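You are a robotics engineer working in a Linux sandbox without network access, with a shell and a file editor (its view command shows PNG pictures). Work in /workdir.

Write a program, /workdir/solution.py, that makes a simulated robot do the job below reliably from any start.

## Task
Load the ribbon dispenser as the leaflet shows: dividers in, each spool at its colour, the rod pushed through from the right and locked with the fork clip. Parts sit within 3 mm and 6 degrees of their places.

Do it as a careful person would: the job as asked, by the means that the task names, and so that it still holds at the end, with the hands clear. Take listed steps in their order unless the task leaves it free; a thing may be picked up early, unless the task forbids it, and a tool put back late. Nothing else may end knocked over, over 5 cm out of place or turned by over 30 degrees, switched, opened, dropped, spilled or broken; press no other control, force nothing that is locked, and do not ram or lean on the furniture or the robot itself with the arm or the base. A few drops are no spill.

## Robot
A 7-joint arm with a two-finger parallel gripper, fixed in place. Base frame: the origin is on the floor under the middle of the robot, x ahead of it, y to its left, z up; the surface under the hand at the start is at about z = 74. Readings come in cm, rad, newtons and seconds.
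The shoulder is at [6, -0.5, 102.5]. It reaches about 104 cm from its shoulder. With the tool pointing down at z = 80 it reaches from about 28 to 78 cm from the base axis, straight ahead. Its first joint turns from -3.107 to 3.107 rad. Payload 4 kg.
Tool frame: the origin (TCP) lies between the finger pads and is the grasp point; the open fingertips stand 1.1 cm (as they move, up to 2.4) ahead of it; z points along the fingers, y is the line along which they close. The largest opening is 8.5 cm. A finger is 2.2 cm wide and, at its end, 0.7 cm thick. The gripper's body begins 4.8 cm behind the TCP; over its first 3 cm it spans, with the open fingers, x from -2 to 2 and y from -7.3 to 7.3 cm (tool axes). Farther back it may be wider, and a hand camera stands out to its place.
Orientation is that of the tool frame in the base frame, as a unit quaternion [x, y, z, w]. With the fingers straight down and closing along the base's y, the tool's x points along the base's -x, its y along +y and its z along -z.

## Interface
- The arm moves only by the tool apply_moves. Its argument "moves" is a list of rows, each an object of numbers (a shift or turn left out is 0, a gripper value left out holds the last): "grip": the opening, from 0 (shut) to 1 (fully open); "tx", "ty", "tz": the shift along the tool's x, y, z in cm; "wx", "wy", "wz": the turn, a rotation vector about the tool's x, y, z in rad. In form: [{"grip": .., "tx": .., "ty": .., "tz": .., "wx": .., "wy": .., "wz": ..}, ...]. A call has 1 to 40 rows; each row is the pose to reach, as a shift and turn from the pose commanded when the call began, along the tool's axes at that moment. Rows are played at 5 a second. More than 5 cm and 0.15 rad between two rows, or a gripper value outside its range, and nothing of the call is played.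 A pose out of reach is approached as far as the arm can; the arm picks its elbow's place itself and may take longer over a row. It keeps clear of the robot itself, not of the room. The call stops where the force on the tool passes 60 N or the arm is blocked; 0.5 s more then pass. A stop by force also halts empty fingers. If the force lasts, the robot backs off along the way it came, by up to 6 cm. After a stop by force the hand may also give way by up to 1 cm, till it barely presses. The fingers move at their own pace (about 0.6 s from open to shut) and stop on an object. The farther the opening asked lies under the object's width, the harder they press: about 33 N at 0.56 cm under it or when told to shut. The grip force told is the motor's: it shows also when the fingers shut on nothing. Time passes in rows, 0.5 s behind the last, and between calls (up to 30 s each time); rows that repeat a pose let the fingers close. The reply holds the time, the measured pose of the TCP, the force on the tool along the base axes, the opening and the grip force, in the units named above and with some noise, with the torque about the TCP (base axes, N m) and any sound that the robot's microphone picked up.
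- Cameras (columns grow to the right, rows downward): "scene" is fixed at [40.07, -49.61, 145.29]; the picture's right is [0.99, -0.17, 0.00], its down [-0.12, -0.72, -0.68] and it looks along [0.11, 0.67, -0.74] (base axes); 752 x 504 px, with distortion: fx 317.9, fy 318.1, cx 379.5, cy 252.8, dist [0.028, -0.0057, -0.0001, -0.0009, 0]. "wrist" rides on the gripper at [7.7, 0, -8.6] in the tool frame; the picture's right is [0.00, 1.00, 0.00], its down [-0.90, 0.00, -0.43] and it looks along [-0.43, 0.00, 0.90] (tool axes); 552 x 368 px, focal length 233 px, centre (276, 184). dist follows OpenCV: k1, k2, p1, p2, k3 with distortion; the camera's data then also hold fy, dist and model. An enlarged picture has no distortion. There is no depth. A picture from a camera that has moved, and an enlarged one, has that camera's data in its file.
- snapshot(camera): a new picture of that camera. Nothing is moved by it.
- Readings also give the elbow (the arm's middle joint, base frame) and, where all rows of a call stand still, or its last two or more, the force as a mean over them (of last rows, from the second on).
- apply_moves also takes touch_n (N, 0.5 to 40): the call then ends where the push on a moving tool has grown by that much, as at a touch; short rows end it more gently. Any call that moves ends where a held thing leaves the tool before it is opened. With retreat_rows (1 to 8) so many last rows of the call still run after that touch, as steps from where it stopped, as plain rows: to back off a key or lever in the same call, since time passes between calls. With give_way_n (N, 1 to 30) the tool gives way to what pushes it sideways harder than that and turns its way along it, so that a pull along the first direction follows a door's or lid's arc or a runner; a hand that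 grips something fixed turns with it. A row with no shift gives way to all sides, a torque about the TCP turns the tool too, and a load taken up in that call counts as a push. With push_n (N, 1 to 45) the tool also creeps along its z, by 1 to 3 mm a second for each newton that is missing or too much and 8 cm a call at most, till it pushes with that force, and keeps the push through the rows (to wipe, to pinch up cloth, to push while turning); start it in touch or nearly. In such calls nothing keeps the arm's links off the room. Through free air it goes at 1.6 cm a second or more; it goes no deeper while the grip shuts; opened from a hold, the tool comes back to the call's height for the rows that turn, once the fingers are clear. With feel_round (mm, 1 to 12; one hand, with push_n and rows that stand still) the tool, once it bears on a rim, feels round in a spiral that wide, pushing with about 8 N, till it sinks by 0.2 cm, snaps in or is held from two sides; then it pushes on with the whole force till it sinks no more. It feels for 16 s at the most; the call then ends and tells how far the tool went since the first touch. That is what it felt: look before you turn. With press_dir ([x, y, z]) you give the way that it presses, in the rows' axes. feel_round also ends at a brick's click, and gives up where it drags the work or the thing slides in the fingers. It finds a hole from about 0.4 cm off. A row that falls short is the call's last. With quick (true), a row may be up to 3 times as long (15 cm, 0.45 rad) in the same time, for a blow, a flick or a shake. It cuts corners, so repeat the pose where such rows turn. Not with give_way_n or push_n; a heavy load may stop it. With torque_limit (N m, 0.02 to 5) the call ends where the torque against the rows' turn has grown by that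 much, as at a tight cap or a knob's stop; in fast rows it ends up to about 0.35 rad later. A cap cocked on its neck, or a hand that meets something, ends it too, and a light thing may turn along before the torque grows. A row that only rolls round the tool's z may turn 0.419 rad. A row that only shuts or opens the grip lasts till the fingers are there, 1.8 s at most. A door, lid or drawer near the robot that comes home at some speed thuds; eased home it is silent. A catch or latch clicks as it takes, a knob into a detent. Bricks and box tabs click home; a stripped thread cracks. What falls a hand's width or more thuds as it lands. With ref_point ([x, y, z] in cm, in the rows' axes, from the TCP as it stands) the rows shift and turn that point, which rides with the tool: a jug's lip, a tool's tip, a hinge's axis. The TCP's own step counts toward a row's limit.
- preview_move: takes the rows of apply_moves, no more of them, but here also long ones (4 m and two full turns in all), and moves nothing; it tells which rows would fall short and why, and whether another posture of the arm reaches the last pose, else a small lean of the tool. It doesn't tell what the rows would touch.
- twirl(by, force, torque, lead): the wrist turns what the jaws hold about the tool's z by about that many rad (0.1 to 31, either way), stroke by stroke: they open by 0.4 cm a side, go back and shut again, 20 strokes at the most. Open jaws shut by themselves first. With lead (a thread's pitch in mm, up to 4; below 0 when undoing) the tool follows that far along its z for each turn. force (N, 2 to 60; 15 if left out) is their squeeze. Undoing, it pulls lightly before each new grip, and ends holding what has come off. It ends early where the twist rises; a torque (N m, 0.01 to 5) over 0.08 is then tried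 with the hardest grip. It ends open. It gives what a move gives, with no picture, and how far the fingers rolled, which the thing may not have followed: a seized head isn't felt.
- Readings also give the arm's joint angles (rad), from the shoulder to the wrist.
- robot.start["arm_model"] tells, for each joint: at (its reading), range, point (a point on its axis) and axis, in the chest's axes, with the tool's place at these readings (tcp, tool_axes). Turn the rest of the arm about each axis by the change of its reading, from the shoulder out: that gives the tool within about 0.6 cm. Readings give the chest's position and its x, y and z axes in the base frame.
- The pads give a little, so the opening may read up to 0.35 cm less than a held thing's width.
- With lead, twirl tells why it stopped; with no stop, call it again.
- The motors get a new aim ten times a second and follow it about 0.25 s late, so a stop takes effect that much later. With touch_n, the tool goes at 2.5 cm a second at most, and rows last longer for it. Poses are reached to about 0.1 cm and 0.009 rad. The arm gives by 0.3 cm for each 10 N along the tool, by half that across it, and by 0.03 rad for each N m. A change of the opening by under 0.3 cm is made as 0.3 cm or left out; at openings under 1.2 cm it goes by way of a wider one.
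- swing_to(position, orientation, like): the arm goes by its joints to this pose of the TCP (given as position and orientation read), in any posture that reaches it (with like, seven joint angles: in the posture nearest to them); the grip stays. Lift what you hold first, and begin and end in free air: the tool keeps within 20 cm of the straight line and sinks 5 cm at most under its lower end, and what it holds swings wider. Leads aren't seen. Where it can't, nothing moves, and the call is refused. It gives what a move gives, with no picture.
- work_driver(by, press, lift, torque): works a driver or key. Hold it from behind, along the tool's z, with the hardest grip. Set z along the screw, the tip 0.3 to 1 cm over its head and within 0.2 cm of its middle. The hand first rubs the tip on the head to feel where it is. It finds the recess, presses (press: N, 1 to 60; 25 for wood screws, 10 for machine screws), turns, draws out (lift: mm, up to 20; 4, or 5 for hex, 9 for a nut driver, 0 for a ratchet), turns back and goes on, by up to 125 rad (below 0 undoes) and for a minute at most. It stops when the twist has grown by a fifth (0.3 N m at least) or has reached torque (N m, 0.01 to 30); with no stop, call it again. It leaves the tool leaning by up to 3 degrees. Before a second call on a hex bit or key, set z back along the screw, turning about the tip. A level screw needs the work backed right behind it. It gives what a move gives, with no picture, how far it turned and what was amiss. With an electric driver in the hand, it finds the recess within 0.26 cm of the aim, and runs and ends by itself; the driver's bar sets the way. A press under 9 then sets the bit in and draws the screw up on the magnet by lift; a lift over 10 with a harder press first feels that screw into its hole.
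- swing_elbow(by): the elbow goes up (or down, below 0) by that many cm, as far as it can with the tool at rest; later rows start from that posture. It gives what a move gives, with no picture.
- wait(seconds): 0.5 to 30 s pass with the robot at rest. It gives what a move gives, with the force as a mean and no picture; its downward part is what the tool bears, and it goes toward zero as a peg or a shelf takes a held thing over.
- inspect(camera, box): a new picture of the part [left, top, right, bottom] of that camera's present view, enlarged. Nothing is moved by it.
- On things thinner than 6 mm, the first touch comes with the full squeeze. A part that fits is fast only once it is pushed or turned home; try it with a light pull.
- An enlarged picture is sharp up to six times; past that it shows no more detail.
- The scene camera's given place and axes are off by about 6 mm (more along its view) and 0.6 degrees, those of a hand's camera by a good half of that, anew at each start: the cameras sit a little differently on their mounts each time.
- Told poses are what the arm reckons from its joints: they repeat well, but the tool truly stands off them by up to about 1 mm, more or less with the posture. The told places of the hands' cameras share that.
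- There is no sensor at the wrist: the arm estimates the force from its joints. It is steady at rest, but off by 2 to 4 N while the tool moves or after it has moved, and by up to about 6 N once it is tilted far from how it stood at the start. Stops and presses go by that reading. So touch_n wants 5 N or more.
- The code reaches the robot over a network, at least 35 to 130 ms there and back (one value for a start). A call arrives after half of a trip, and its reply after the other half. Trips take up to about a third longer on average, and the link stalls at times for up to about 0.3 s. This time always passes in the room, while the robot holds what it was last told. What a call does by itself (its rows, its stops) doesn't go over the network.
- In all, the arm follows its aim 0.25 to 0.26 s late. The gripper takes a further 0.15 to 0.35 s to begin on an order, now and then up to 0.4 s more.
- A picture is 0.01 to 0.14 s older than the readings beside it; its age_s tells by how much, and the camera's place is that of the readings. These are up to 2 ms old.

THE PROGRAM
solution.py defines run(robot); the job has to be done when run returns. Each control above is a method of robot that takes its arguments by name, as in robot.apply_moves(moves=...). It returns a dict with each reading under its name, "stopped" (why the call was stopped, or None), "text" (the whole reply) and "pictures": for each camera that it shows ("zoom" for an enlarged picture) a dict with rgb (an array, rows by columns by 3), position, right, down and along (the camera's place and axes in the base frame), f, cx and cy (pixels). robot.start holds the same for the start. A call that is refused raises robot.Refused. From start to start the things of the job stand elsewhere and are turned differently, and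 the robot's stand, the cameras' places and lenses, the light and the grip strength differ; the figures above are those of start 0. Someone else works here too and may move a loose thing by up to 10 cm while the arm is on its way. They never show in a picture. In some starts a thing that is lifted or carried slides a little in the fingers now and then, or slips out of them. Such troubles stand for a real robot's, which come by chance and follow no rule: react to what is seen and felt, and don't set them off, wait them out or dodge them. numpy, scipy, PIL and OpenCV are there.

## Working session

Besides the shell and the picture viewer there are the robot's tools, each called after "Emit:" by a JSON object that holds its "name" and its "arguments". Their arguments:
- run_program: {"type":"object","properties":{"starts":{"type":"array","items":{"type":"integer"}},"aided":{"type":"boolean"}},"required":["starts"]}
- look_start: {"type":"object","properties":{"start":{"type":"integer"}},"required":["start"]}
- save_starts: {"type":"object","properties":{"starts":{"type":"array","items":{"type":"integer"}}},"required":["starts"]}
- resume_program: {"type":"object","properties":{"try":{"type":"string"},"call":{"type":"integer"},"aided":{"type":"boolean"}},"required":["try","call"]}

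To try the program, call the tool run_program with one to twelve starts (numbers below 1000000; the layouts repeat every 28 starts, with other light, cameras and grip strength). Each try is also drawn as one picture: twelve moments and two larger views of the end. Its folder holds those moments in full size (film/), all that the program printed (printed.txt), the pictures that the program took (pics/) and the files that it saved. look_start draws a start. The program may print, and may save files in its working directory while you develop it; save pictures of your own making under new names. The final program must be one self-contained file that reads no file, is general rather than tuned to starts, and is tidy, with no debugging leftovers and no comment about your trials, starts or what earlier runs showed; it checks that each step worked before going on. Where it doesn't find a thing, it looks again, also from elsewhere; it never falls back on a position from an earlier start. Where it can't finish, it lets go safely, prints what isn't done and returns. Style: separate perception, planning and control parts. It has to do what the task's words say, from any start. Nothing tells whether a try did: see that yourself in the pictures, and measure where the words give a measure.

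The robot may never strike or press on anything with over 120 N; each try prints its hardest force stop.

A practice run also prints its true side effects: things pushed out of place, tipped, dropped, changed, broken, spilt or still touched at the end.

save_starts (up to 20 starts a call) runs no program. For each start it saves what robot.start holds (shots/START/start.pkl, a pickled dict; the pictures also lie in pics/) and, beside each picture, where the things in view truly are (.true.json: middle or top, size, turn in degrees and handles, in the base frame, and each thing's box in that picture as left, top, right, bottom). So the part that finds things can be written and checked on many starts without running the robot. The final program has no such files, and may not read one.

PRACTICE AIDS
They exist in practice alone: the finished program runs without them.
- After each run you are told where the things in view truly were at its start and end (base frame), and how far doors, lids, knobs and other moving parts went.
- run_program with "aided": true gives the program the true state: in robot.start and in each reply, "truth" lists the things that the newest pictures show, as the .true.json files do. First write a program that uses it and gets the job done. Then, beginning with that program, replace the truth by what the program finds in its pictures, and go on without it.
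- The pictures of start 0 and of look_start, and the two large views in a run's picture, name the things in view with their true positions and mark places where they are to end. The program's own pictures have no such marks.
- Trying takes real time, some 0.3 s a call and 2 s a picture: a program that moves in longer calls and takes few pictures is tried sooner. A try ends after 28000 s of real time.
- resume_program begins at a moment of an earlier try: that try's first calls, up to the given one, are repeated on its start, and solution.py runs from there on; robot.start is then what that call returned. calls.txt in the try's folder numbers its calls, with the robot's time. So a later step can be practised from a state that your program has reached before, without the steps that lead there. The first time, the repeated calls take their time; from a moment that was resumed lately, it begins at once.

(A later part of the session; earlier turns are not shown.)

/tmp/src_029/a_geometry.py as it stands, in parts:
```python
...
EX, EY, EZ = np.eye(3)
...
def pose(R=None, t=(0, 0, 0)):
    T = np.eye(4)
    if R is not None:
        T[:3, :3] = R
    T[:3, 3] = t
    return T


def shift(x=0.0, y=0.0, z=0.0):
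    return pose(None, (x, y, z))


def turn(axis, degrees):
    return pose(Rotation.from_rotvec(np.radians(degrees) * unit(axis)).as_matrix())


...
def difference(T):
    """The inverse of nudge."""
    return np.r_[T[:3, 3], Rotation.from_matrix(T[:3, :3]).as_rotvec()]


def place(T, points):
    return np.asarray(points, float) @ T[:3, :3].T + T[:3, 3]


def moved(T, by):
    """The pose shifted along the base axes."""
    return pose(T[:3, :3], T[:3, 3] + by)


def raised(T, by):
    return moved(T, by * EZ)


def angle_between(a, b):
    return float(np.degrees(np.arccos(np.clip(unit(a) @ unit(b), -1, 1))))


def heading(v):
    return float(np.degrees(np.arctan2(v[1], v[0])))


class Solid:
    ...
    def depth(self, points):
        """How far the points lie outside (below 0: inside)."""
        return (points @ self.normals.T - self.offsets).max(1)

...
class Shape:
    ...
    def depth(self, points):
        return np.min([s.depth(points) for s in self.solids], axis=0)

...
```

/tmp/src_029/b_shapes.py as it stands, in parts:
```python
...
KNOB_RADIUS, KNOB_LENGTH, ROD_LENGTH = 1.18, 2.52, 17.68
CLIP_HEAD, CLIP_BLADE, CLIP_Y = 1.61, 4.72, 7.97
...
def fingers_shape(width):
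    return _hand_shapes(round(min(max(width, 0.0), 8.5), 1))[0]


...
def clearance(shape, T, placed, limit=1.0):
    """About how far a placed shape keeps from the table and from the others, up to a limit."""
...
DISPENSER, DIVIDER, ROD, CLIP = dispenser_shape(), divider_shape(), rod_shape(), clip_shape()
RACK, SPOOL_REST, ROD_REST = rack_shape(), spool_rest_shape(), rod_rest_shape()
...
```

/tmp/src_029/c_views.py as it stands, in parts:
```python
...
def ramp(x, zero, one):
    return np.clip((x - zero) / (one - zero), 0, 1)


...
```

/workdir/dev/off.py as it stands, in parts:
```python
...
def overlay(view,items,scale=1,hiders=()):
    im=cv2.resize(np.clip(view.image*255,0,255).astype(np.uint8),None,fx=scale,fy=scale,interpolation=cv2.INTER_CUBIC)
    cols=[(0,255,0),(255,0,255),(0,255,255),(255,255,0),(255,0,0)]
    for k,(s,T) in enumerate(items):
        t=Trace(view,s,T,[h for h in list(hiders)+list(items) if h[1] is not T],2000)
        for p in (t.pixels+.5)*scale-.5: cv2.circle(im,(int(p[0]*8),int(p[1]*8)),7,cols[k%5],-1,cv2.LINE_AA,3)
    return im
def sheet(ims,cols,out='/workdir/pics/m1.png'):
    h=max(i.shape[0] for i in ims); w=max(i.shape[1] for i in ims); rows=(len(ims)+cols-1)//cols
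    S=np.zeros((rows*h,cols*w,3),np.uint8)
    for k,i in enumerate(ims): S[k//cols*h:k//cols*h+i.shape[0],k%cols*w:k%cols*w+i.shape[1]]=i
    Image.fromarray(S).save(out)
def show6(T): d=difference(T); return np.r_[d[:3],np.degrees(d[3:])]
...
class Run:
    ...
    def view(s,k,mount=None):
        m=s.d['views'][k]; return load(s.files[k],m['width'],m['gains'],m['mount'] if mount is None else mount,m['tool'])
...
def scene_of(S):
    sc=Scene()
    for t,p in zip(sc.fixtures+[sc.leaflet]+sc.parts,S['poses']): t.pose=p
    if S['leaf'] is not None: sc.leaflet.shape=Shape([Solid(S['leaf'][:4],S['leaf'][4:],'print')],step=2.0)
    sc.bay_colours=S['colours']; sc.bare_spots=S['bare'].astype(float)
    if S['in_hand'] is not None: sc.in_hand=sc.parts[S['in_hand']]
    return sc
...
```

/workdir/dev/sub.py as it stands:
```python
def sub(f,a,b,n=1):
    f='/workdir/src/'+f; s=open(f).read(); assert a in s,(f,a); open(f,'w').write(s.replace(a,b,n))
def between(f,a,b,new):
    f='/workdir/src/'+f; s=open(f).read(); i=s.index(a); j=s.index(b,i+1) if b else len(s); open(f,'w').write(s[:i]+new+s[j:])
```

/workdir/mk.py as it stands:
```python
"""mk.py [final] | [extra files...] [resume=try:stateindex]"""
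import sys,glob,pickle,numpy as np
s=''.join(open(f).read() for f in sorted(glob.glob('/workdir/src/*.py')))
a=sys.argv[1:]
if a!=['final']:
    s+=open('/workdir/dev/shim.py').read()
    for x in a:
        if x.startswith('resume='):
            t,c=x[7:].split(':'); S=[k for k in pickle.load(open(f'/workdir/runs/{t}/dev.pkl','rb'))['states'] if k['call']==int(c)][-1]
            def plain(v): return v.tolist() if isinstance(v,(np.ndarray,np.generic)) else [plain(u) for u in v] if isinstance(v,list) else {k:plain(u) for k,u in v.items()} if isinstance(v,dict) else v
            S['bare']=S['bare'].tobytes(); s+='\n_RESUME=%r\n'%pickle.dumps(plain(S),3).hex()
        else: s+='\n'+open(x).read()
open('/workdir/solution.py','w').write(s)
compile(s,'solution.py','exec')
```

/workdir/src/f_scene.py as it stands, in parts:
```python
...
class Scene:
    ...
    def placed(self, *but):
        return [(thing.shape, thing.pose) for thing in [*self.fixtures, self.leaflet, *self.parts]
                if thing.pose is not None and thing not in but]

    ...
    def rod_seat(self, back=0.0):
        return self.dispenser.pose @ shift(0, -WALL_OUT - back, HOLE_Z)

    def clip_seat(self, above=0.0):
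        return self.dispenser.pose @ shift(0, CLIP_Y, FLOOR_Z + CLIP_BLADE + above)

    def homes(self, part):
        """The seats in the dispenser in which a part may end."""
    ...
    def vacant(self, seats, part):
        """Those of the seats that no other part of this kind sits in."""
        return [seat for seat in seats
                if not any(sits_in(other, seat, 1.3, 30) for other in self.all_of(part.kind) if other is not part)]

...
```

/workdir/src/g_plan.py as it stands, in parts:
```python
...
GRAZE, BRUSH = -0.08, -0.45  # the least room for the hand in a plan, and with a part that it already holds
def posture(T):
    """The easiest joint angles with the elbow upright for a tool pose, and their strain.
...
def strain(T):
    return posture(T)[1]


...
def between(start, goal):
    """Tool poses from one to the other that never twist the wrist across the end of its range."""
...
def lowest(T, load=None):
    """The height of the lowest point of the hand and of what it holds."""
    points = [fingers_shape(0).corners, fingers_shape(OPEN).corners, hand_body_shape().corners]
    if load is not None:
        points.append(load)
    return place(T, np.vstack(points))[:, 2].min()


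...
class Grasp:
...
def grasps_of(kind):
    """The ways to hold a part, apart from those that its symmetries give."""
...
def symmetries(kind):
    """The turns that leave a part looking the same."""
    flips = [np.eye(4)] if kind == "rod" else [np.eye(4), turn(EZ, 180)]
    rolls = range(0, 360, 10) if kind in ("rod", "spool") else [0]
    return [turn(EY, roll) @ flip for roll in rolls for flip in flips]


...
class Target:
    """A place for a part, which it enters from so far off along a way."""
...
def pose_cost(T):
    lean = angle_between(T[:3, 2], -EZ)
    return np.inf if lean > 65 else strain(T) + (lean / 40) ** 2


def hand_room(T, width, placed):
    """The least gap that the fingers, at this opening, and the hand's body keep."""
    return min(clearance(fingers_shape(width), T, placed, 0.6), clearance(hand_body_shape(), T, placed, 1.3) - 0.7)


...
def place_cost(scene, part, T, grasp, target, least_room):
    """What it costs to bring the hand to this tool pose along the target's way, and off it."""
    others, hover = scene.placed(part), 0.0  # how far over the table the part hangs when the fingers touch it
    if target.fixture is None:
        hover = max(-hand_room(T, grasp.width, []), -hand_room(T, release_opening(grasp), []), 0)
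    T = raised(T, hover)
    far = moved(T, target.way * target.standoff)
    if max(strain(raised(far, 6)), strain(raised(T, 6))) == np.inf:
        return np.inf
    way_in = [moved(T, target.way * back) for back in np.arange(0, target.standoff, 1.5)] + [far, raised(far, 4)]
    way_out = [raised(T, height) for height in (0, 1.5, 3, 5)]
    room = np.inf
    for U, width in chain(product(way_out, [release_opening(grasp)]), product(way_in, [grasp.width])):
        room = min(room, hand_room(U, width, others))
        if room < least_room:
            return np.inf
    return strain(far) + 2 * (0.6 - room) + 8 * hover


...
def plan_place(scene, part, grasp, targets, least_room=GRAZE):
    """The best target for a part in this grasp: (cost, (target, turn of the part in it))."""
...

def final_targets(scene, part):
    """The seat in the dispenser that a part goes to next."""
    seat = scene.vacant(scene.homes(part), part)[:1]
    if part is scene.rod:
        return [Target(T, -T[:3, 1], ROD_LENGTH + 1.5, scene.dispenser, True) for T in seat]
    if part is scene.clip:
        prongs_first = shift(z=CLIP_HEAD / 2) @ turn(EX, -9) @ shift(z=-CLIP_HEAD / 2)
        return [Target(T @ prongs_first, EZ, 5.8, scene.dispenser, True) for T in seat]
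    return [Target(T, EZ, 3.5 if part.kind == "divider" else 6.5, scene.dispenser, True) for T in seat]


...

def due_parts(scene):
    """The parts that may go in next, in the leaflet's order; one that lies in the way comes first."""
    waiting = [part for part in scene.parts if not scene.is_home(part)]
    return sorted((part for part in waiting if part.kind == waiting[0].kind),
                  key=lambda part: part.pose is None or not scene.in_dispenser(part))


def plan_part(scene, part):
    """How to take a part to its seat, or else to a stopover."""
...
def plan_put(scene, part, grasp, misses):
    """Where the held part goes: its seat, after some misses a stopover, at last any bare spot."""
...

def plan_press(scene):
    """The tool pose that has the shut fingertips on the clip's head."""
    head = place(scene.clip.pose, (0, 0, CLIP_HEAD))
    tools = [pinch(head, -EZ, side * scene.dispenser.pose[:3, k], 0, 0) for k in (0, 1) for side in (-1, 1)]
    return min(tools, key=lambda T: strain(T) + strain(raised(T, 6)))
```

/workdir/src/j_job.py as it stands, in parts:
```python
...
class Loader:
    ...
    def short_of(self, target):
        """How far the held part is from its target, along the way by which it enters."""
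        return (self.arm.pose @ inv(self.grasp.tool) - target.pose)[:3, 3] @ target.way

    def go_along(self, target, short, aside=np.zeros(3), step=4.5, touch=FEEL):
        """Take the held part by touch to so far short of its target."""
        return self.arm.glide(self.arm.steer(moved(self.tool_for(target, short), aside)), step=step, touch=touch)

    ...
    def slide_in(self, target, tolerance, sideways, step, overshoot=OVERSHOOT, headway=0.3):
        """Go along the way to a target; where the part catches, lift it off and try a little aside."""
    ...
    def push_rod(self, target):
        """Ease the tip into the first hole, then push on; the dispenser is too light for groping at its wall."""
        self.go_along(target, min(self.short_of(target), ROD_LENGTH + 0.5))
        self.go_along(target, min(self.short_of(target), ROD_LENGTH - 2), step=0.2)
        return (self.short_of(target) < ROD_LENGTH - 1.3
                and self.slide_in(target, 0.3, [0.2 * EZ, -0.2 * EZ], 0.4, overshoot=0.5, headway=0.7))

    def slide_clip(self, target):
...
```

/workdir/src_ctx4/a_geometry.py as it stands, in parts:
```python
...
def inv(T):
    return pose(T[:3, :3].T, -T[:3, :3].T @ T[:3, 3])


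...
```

```bash
cd /workdir && cat > /tmp/t.py <<'E'
exec(open('/workdir/dev/off.py').read())
for name in ('030_start210','025_start70'):
    R=Run(name); S=[s for s in R.d['states'] if s['tag']=='put' and s['in_hand']==9][-1]; sc=scene_of(S); g=Grasp(**S['grasp'])
    t=plan_put(sc,sc.rod,g,0); print(name,'rest',show6(sc.rod_rest.pose),'disp',show6(sc.dispenser.pose))
    for back in np.arange(19,-1,-1.0):
        P=moved(t.pose,t.way*back); T=P@g.tool; o=[(ROD_REST,sc.rod_rest.pose)]
        print(' %2d fingers %.2f rod %.2f'%(back,clearance(fingers_shape(g.width),T,o),clearance(ROD,P,o)),end=';')
    print(' lowest',lowest(T),place(T,fingers_shape(g.width).corners)[:,2].min())
R=Run('030_start210')
sheet([cv2.resize(overlay(R.view(k),[]),(552,368)) for k in (86,88,89)]+[cv2.resize(np.array(Image.open(R.dir+'/film/11_453s.png').convert('RGB')),(552,368))],2)
E
python3 /tmp/t.py; sed -n 238,250p runs/030_start210/calls.txt | cut -c1-200
```

```text
030_start210 rest [ 59.34 -30.87  74.     0.     0.   151.06] disp [63.17 -9.47 74.    0.15  0.15  0.37]
 19 fingers 1.00 rod 0.71; 18 fingers 1.00 rod 0.71; 17 fingers 1.00 rod 0.71; 16 fingers 1.00 rod 0.71; 15 fingers 1.00 rod 0.71; 14 fingers 1.00 rod 0.71; 13 fingers 1.00 rod 0.71; 12 fingers 1.00 rod 0.71; 11 fingers 1.00 rod 0.71; 10 fingers 1.00 rod 0.24;  9 fingers 0.62 rod 0.03;  8 fingers 0.33 rod 0.03;  7 fingers 0.12 rod 0.03;  6 fingers 0.02 rod 0.04;  5 fingers -0.06 rod 0.36;  4 fingers 0.51 rod 0.94;  3 fingers 1.00 rod 1.00;  2 fingers 1.00 rod 1.00;  1 fingers 1.00 rod 1.00;  0 fingers 1.00 rod 1.00; lowest 76.65598402947323 76.55195467639021
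025_start70 rest [ 59.35 -30.88  74.     0.     0.   150.59] disp [63.16 -9.45 74.   -0.04  0.23  0.45]
 19 fingers 1.00 rod 0.76; 18 fingers 1.00 rod 0.76; 17 fingers 1.00 rod 0.76; 16 fingers 1.00 rod 0.76; 15 fingers 1.00 rod 0.76; 14 fingers 1.00 rod 0.76; 13 fingers 1.00 rod 0.76; 12 fingers 1.00 rod 0.76; 11 fingers 1.00 rod 0.76; 10 fingers 1.00 rod 0.28;  9 fingers 0.68 rod 0.06;  8 fingers 0.38 rod 0.09;  7 fingers 0.19 rod 0.08;  6 fingers 0.04 rod 0.04;  5 fingers 0.05 rod 0.40;  4 fingers 0.58 rod 0.99;  3 fingers 1.00 rod 1.00;  2 fingers 1.00 rod 1.00;  1 fingers 1.00 rod 1.00;  0 fingers 1.00 rod 1.00; lowest 76.81413730531439 76.69397203705091
238 379.2 s inspect
239 382.9 s apply_moves
240 386.0 s apply_moves
241 386.1 s inspect
242 386.2 s inspect
243 390.6 s apply_moves
244 393.9 s apply_moves
245 401.3 s apply_moves
246 404.2 s apply_moves
247 405.6 s apply_moves
248 407.4 s apply_moves
249 411.0 s apply_moves
250 411.0 s inspect
```

View /workdir/pics/m1.png

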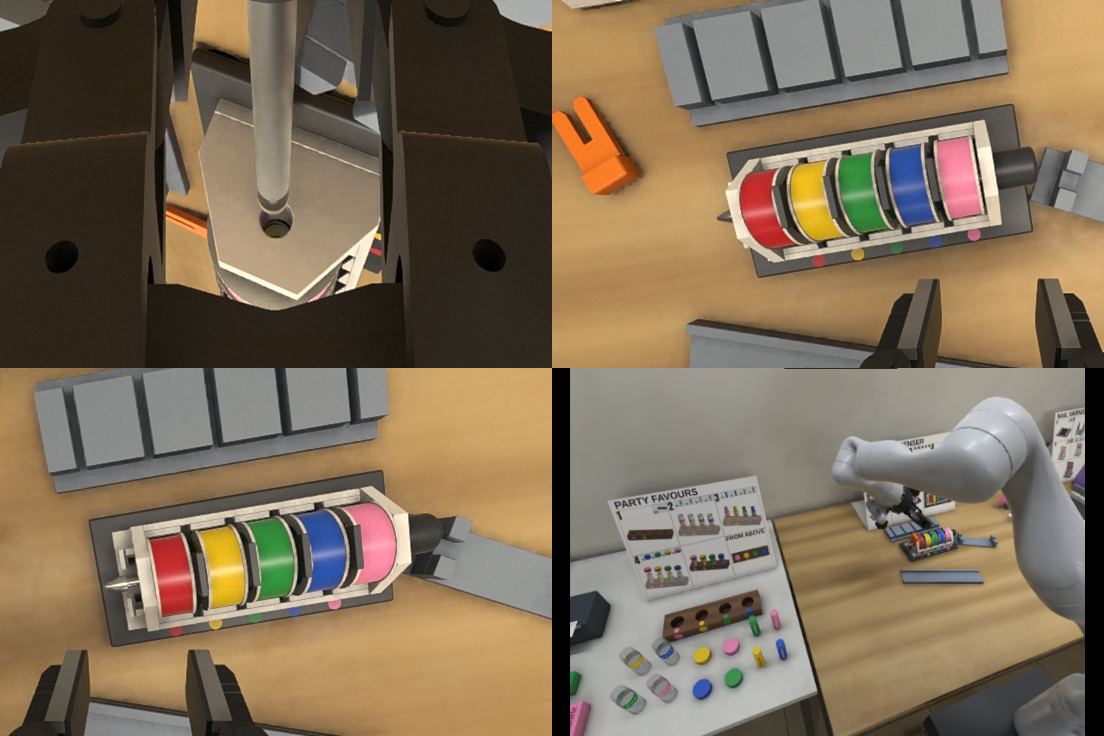

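```bash
cd /workdir && cat > dev/rodway.py <<'E'
exec(open('/workdir/dev/off.py').read())
rows=[]
for d in sorted(glob.glob('/workdir/runs/02[4569]_*')+glob.glob('/workdir/runs/03*')):
    if not os.path.exists(d+'/dev.pkl'): continue
    R=Run(os.path.basename(d)); SS=[s for s in R.d['states'] if s['tag']=='put' and s['in_hand']==9]
    if not SS: continue
    S=SS[-1]; sc=scene_of(S); g=Grasp(**S['grasp']); t=plan_put(sc,sc.rod,g,0)
    o=[(f.shape,f.pose) for f in sc.fixtures[1:]+[sc.clip] if f.pose is not None]
    Ps=[moved(t.pose,t.way*b) for b in np.arange(19,-0.1,-0.5)]
    fi=min(clearance(fingers_shape(g.width),P@g.tool,o) for P in Ps); ro=min(clearance(ROD,P,o) for P in Ps)
    T=t.pose@g.tool; n=int(d.split('start')[1])
    rows.append((min(fi,ro),os.path.basename(d),n%28,round(fi,2),round(ro,2),'roll %.0f strain %.2f'%(np.degrees(np.arcsin(T[2,1])),strain(moved(T,t.way*t.standoff)))))
rows.sort()
for r in rows[:14]: print(*r[1:])
print(len(rows),collections.Counter(r[5].split()[1].lstrip('-') for r in rows) if (collections:=__import__('collections')) else '')
E
python3 dev/rodway.py
```

```text
030_start210 14 -0.11 0.03 roll -20 strain 0.10
025_start70 14 -0.03 0.04 roll -20 strain 0.08
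029_start87 3 0.23 -0.0 roll -20 strain 0.00
025_start75 19 0.47 0.04 roll 0 strain 0.00
030_start207 11 0.19 0.05 roll -10 strain 0.52
025_start67 11 0.13 0.05 roll -10 strain 0.52
030_start215 19 0.35 0.13 roll 0 strain 0.00
026_start78 22 0.26 0.2 roll -10 strain 0.52
025_start76 20 0.34 0.3 roll -20 strain 0.16
026_start76 20 0.37 0.31 roll -20 strain 0.14
026_start58 2 0.32 0.84 roll -30 strain 0.30
029_start102 18 0.49 0.54 roll 0 strain 0.00
030_start130 18 0.64 0.52 roll 10 strain 0.00
030_start91243 19 0.57 1.0 roll -0 strain 0.00
50 Counter({'0': 20, '10': 14, '20': 10, '30': 6})
```

```bash
cd /workdir && python3 - <<'E'
exec(open('dev/sub.py').read())
sub('g_plan.py',"np.arange(0, target.standoff, 1.5)]","np.arange(0, target.standoff, 1.2)]")
sub('g_plan.py',"    return strain(far) + 2 * (0.6 - room) + 8 * hover",
"    dragging = max(0.35 - room, 0) if target.way[2] < 0.5 else 0  # on a level way a graze takes the thing along\n    return strain(far) + 2 * (0.6 - room) + 8 * (hover + dragging)")
between('g_plan.py','def final_targets','def due_parts','''def rod_target(scene):
    """The rod's seat; over a rest that stands under its way it comes in a little downhill, so that the knob clears."""
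    rests = scene.placed(scene.dispenser, *scene.parts)
    room = min(clearance(ROD, scene.rod_seat(back), rests) for back in range(20))
    T = scene.rod_seat() @ turn(EX, -1 if room < 0.2 else 0)
    return Target(T, -T[:3, 1], ROD_LENGTH + 1.5, scene.dispenser, True)


def final_targets(scene, part):
    """The seat in the dispenser that a part goes to next."""
    if part is scene.rod:
        return [rod_target(scene)]
    if part is scene.clip:
        prongs_first = shift(z=CLIP_HEAD / 2) @ turn(EX, -9) @ shift(z=-CLIP_HEAD / 2)
        return [Target(scene.clip_seat() @ prongs_first, EZ, 5.8, scene.dispenser, True)]
    return [Target(T, EZ, 3.5 if part.kind == "divider" else 6.5, scene.dispenser, True)
            for T in scene.vacant(scene.homes(part), part)[:1]]


def rod_target_like(scene, T):
    """The rod's target, rolled as a rod in this pose is."""
    target = rod_target(scene)
    return replace(target, pose=min((target.pose @ turned for turned in symmetries("rod")),
                                    key=lambda U: angle_between(U[:3, 2], T[:3, 2])))


''')
E
python3 dev/rodway.py; grep -n "dispenser.pose = None\|dispenser.pose is None" src/*.py
```

```text
030_start210 14 -0.02 0.08 roll -20 strain 0.08
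029_start87 3 0.29 0.1 roll -20 strain 0.00
025_start70 14 0.29 0.11 roll -10 strain 0.51
025_start67 11 0.22 0.13 roll -10 strain 0.45
030_start207 11 0.17 0.13 roll -20 strain 0.06
026_start78 22 0.26 0.2 roll -10 strain 0.52
030_start215 19 0.49 0.22 roll 0 strain 0.00
025_start75 19 0.37 0.24 roll -10 strain 0.00
025_start76 20 0.34 0.3 roll -20 strain 0.16
026_start76 20 0.37 0.31 roll -20 strain 0.14
026_start58 2 0.32 0.84 roll -30 strain 0.30
029_start102 18 0.49 0.54 roll 0 strain 0.00
030_start130 18 0.64 0.52 roll 10 strain 0.00
030_start91243 19 0.55 1.0 roll 10 strain 0.00
50 Counter({'10': 18, '0': 16, '20': 10, '30': 6})
src/f_scene.py:78:        if self.dispenser.pose is None or self.bay_colours is None:
src/i_look.py:109:            dispenser.pose = None
```

```bash
cd /workdir && cat > /tmp/t.py <<'E'
exec(open('/workdir/dev/off.py').read())
for name in ('030_start210','025_start70','030_start207'):
    R=Run(name); S=[s for s in R.d['states'] if s['tag']=='put' and s['in_hand']==9][-1]; sc=scene_of(S); g=Grasp(**S['grasp'])
    t=rod_target(sc); print(name,show6(g.tool),show6(g.tool@inv(grasps_of('rod')[0].tool)))
    for roll in range(-40,41,10):
        T=t.pose@turn(EY,roll)@g.tool; far=moved(T,t.way*t.standoff)
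        room=min(hand_room(moved(T,t.way*b),g.width,sc.placed(sc.rod)) for b in np.arange(0,19,.5))
        print('  ',roll,'pose %.2f far %.2f far6 %.2f room %.2f place %.2f'%(pose_cost(T),strain(far),strain(raised(far,6)),room,place_cost(sc,sc.rod,T,g,t,BRUSH)),posture(far)[0])
E
python3 /tmp/t.py
```

```text
030_start210 [   0.03   -2.17    1.73 -115.76  116.11   21.25] [ 0.04  0.12 -0.09 -0.21  0.01 -0.17]
   -40 pose 1.27 far 0.00 far6 0.00 room -0.10 place 4.41 [-0.91  1.09  0.    1.16 -0.94  1.02  0.06]
   -30 pose 0.78 far 0.00 far6 0.00 room -0.02 place 4.18 [-0.86  1.1   0.    1.01 -0.71  1.09 -0.25]
   -20 pose 0.48 far 0.08 far6 0.13 room -0.02 place 3.56 [-0.8   1.16  0.    0.8  -0.51  1.25 -0.52]
   -10 pose 0.31 far 0.58 far6 inf room 0.15 place inf [-0.75  1.29  0.    0.47 -0.37  1.52 -0.74]
   0 pose 0.25 far inf far6 inf room 0.30 place inf None
   10 pose 0.53 far inf far6 inf room 0.24 place inf None
   20 pose inf far inf far6 inf room 0.05 place inf None
   30 pose inf far inf far6 inf room -0.11 place inf None
   40 pose inf far inf far6 inf room -0.29 place inf None
025_start70 [  -0.02   -2.14    1.86 -115.97  116.71   20.71] [-0.01  0.13  0.02 -0.86  0.11 -0.34]
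   -40 pose 1.25 far 0.00 far6 0.00 room -0.03 place 3.92 [-0.91  1.08  0.    1.18 -0.94  1.    0.06]
   -30 pose 0.76 far 0.00 far6 0.00 room -0.06 place 3.56 [-0.85  1.09  0.    1.04 -0.7   1.07 -0.25]
   -20 pose 0.46 far 0.06 far6 0.10 room 0.07 place 2.94 [-0.8   1.14  0.    0.83 -0.5   1.23 -0.52]
   -10 pose 0.29 far 0.51 far6 0.74 room 0.24 place 2.13 [-0.74  1.27  0.    0.5  -0.36  1.5  -0.74]
   0 pose 0.23 far inf far6 inf room 0.26 place inf None
   10 pose 0.49 far inf far6 inf room 0.28 place inf None
   20 pose inf far inf far6 inf room 0.18 place inf None
   30 pose inf far inf far6 inf room -0.01 place inf None
   40 pose inf far inf far6 inf room -0.21 place inf None
030_start207 [  -0.02   -2.23    1.87 -116.14  116.13   20.91] [-0.02  0.05  0.04 -0.56 -0.03 -0.  ]
   -40 pose 1.24 far 0.00 far6 0.00 room -0.19 place 5.21 [-0.95  1.09  0.    1.16 -0.91  1.05  0.09]
   -30 pose 0.77 far 0.00 far6 0.00 room -0.01 place 2.89 [-0.89  1.1   0.    1.03 -0.69  1.12 -0.2 ]
   -20 pose 0.47 far 0.06 far6 0.10 room 0.17 place 1.69 [-0.83  1.14  0.    0.83 -0.5   1.26 -0.46]
   -10 pose 0.30 far 0.45 far6 0.64 room 0.28 place 1.89 [-0.78  1.25  0.    0.53 -0.36  1.5  -0.68]
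   0 pose 0.24 far inf far6 inf room 0.30 place inf None
   10 pose 0.38 far inf far6 inf room 0.34 place inf None
   20 pose inf far inf far6 inf room 0.33 place inf None
   30 pose inf far inf far6 inf room 0.23 place inf None
   40 pose inf far inf far6 inf room 0.03 place inf None
```

```bash
cd /workdir && python3 - <<'E'
exec(open('dev/sub.py').read())
sub('g_plan.py','def plan_press(scene):','''def plan_push(scene, grasp, target):
    """The rod's target with the roll that suits the rest of its way, where the arm is less stretched."""
    target = replace(target, standoff=12.5)
    _, choice = plan_place(scene, scene.rod, grasp, [target], BRUSH)
    return replace(target, pose=target.pose @ choice[1]) if choice else target


def plan_press(scene):''')
sub('j_job.py','''        return (self.short_of(target) < ROD_LENGTH - 1.3
                and self.slide_in(target, 0.3, [0.2 * EZ, -0.2 * EZ], 0.4, overshoot=0.5, headway=0.7))
''','''        if self.short_of(target) > ROD_LENGTH - 1.3:
            return False
        target = plan_push(self.scene, self.grasp, target)
        self.go_along(target, min(self.short_of(target), target.standoff), step=0.4)
        return self.slide_in(target, 0.3, [0.2 * EZ, -0.2 * EZ], 0.4, overshoot=0.5, headway=0.7)
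''')
s=open('dev/rodway.py').read()
s=s.replace("    Ps=[moved(t.pose,t.way*b) for b in np.arange(19,-0.1,-0.5)]","    t2=plan_push(sc,g,t); dr=np.degrees(difference(inv(t.pose)@t2.pose)[4])\n    Ps=[moved(t.pose@turn(EY,dr*ramp(b,15.7,12.5)),t.way*b) for b in np.arange(19,-0.1,-0.5)]")
s=s.replace("'roll %.0f strain %.2f'%(","'roll %.0f strain %.2f dr %.0f'%(").replace("t.way*t.standoff)))))","t.way*t.standoff)),dr)))").replace("r[5].split()[1].lstrip('-')","r[5].split()[-1]")
open('dev/rodway.py','w').write(s)
E
python3 dev/rodway.py; python3 mk.py resume=030_start210:238
```

```text
030_start210 14 0.4 0.08 roll -20 strain 0.08 dr 20
029_start87 3 0.3 0.1 roll -20 strain 0.00 dr 20
025_start70 14 0.29 0.11 roll -10 strain 0.51 dr -0
025_start67 11 0.48 0.13 roll -10 strain 0.45 dr 10
030_start207 11 0.55 0.13 roll -20 strain 0.06 dr 20
026_start78 22 0.26 0.2 roll -10 strain 0.52 dr -0
030_start215 19 0.49 0.22 roll 0 strain 0.00 dr 0
025_start75 19 0.67 0.24 roll -10 strain 0.00 dr 20
025_start76 20 0.34 0.3 roll -20 strain 0.16 dr 10
026_start76 20 0.37 0.31 roll -20 strain 0.14 dr 0
026_start58 2 0.47 0.84 roll -30 strain 0.30 dr 10
029_start102 18 0.49 0.54 roll 0 strain 0.00 dr 0
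030_start130 18 0.6 0.52 roll 10 strain 0.00 dr -10
030_start91243 19 0.55 1.0 roll 10 strain 0.00 dr 0
50 Counter({'0': 17, '10': 15, '-0': 11, '20': 5, '-10': 2})
```

Emit:
{"name": "resume_program", "arguments": {"try": "030_start210", "call": 238}}

```text
start 210: the program ran to its end; ended at 451 s after 40 calls; force stops 0; side effects: none; picture: runs/031_start210/film.png
truly, at the start (base frame, cm): white ribbon dispenser middle [63.2, -9.2, 76.9], turned -90.0 degrees; red ribbon spool middle [47.6, -10.4, 77.1], turned 161.0 degrees; yellow ribbon spool middle [52.8, 5.0, 77.1], turned 161.0 degrees; green ribbon spool middle [45.9, -15.5, 77.1], turned 161.0 degrees; blue ribbon spool middle [51.1, -0.1, 77.1], turned 161.0 degrees; pink ribbon spool middle [49.3, -5.2, 77.1], turned 161.0 degrees; black divider middle [73.5, -3.7, 77.3], turned -90.0 degrees; black divider middle [73.5, -8.2, 77.3], turned -90.0 degrees; black divider middle [73.5, -12.7, 77.3], turned -90.0 degrees; black divider middle [73.5, -17.2, 77.3], turned -90.0 degrees; orange fork clip middle [69.6, 10.3, 74.5], turned -159.0 degrees; spindle rod middle [58.5, -32.3, 76.5], turned -29.0 degrees; spool rest middle [49.3, -5.2, 74.6], turned -109.0 degrees; divider rest middle [73.5, -8.2, 74.9], turned -90.0 degrees; rod rest middle [59.1, -31.4, 75.4], turned -119.0 degrees; leaflet middle [88.2, -12.0, 87.3], turned -90.0 degrees
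truly, at the end (base frame, cm): white ribbon dispenser middle [63.2, -9.2, 76.9], turned -90.0 degrees; red ribbon spool middle [63.2, -3.6, 78.0], turned 0.0 degrees; yellow ribbon spool middle [63.2, -6.5, 78.0], turned 1.0 degrees; green ribbon spool middle [63.2, -9.3, 78.0], turned 0.0 degrees; blue ribbon spool middle [63.2, -12.2, 78.0], turned 1.0 degrees; pink ribbon spool middle [63.2, -15.0, 78.0], turned 1.0 degrees; black divider middle [63.2, -10.9, 78.2], turned -90.0 degrees; black divider middle [63.2, -8.0, 78.2], turned -90.0 degrees; black divider middle [63.2, -13.7, 78.2], turned -90.0 degrees; black divider middle [63.1, -5.1, 78.2], turned -90.0 degrees; orange fork clip middle [63.1, -1.5, 78.7], turned -90.0 degrees; spindle rod middle [63.2, -9.7, 78.0], turned 0.0 degrees; divider rest middle [73.5, -8.2, 74.9], turned -90.0 degrees; leaflet middle [88.2, -12.0, 87.3], turned -90.0 degrees; spool rest middle [49.3, -5.2, 74.6], turned -109.0 degrees; rod rest middle [59.1, -31.3, 75.4], turned -119.0 degrees
The dispenser is loaded and locked.
```

```bash
cd /workdir && grep -E "glide|let_go|SETBACK|put|pick" $(ls -d runs/*_start210 | tail -1)/log.txt; sed -n '/^put @301/,$p' runs/030_start215/log.txt | head -14; grep -B3 -A3 slipped runs/030_start215/log.txt runs/030_start130/log.txt | cut -c1-170
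```

```text
put @239 t379 rod
   glide @247 touch off [-0.01 -0.71  0.04] F [-0.7, -3.3, 0.8] 
let_go @247 t402 lean 20 left [0.03 -0.23 0.04 | -0.4 19.8 -0.1]
pick @253 t410 clip
put @264 t428 clip
   glide @271 touch off [-0.01  0.81 -0.04] F [-1.1, -3.2, 4.9] 
   glide @272 touch off [-0.02  0.05  0.75] F [-3.0, -2.1, 4.9] 
let_go @272 t444 lean 48 left [-0.01 0.15 0.09 | 10.1 0.1 -0.1]
put @301 t512 clip
   fit#396 measure_held clip [109, 110] d [-0.12 0.01 0.08 | 0.2 1.5 0.0] e0.81 t0.99 s1.00
   fit#397 measure_fixture dispenser [109, 110] d [0.03 0.02 -0.03 | 0.0 0.0 0.1] e0.72 t0.47 s0.05
   glide @308 touch off [0.04 0.34 0.01] F [-1.3, 2.2, -0.1] 
   glide @309 touch off [-0.01  0.03  0.83] F [-1.0, 1.4, 1.3] 
let_go @309 t529 lean 51 left [0.04 -0.12 0.08 | -5.7 0.0 0.2]
   fit#398 measure_fixture dispenser [111] d [-0.02 -0.09 0.04 | 0.0 0.0 0.0] e0.84 t0.67 s0.06
   fit#399 measure clip [111] d [-0.05 0.04 -0.11 | -0.5 -0.7 -0.2] e0.33 t0.92 s0.36
   fit#400 measure clip [111] d [0.02 0.07 -0.02 | 0.0 0.0 0.0] e0.34 t0.89 s0.37
SETBACK @313 the clip is not where it should be
take_stock @314 t535 
   find_fixture dispenser #426 [61.75 3.51 73.99 | 0.0 0.0 -5.8] e0.65 t0.42 s1.00
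   find_fixture rack #438 [73.61 3.02 74.00 | 0.0 0.0 -0.3] e0.66 t0.97 s0.54
   find_fixture spool_rest #446 [43.72 8.62 73.97 | 0.0 0.0 166.3] e0.61 t0.96 s0.96
runs/030_start215/log.txt-   plan w0.4 o1.7 c0.0 tool [73.60 7.54 79.89  lean 0 cost 0.1 cpu 0.0
runs/030_start215/log.txt-   fit#157 measure divider [29, 30, 31] d [-0.00 0.00 0.00 | -0.0 0.0 -0.1] e0.65 t0.98 s0.89
runs/030_start215/log.txt-   fit#158 measure divider [31] d [-0.01 0.00 0.08 | -0.0 0.0 0.0] e0.55 t1.00 s1.00
runs/030_start215/log.txt:SETBACK @82 the part slipped out of the fingers
runs/030_start215/log.txt-take_stock @83 t143 
runs/030_start215/log.txt-   find_fixture dispenser #188 [61.71 3.43 73.99 | 0.0 0.0 -5.6] e0.74 t0.66 s1.00
runs/030_start215/log.txt-   find_fixture rack #206 [73.52 2.96 73.99 | 0.0 0.0 0.0] e0.70 t0.94 s0.75
--
runs/030_start130/log.txt-   fit#295 measure clip [92] d [0.00 -0.01 -0.10 | -0.0 0.0 0.0] e0.67 t1.00 s1.00
runs/030_start130/log.txt-   fit#297 measure_held clip [93] d [-0.08 -0.01 0.04 | -0.2 1.0 -0.3] e0.71 t0.98 s1.00
runs/030_start130/log.txt-put @263 t452 clip
runs/030_start130/log.txt:SETBACK @265 the part slipped out of the fingers
runs/030_start130/log.txt-take_stock @267 t466 
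runs/030_start130/log.txt-   find_fixture dispenser #335 [59.31 22.92 74.02 | 0.0 0.0 0.7] e0.75 t0.44 s0.94
runs/030_start130/log.txt-   find_fixture rack #355 [72.43 21.32 74.06 | 0.0 0.0 179.9] e0.69 t0.96 s0.79
```

```bash
cd /workdir && cat > dev/moved.py <<'E'
exec(open('/workdir/dev/off.py').read())
rng=np.random.default_rng(int(sys.argv[1])); by={}
for d in sorted(glob.glob('/workdir/runs/02[4569]_*')+glob.glob('/workdir/runs/030*')):
    by[int(d.split('start')[1])%28]=os.path.basename(d)
n=0
for lay,name in sorted(by.items())[int(sys.argv[1])::2]:
    R=Run(name); S=R.d['states'][0]
    for k in range(8):
        sc=scene_of(S); D=sc.dispenser.pose
        if any(p.pose is None for p in sc.parts): break
        for _ in range(100):
            a=rng.uniform(0,6.283); v=rng.uniform(5,10)*np.array([np.cos(a),np.sin(a),0]); T=moved(D,v)
            if min(np.min(s.depth(place(inv(U)@T,DISPENSER.cloud))) for s,U in sc.placed(sc.dispenser))>1: break
        else: continue
        sc.dispenser.pose=T; bad=[]; n+=1
        for p in sc.parts:
            if p in (sc.dividers[0],sc.dividers[3],sc.spools['red'],sc.spools['pink'],sc.rod,sc.clip) and plan_part(sc,p) is None: bad.append(p.name)
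            p.pose=sc.vacant(sc.homes(p),p)[0]
        if bad: print(lay,'move',v[:2].round(1),'to',T[:2,3].round(1),'yaw %.0f'%heading(T[:3,0]),bad,flush=True)
print('cases',n,'layouts',len(by))
E
(OMP_NUM_THREADS=1 timeout 560 python3 dev/moved.py 0 & OMP_NUM_THREADS=1 timeout 560 python3 dev/moved.py 1; wait)
```

```text
2 move [ 1.4 -6. ] to [ 67.7 -13.8] yaw 9 ['rod']
2 move [-1. -5.] to [ 65.3 -12.8] yaw 9 ['rod']
cases 112 layouts 28
cases 111 layouts 28
```

```bash
cd /workdir && python3 mk.py && tail -2 solution.py
```

```text
MOST_STEPS=50
```

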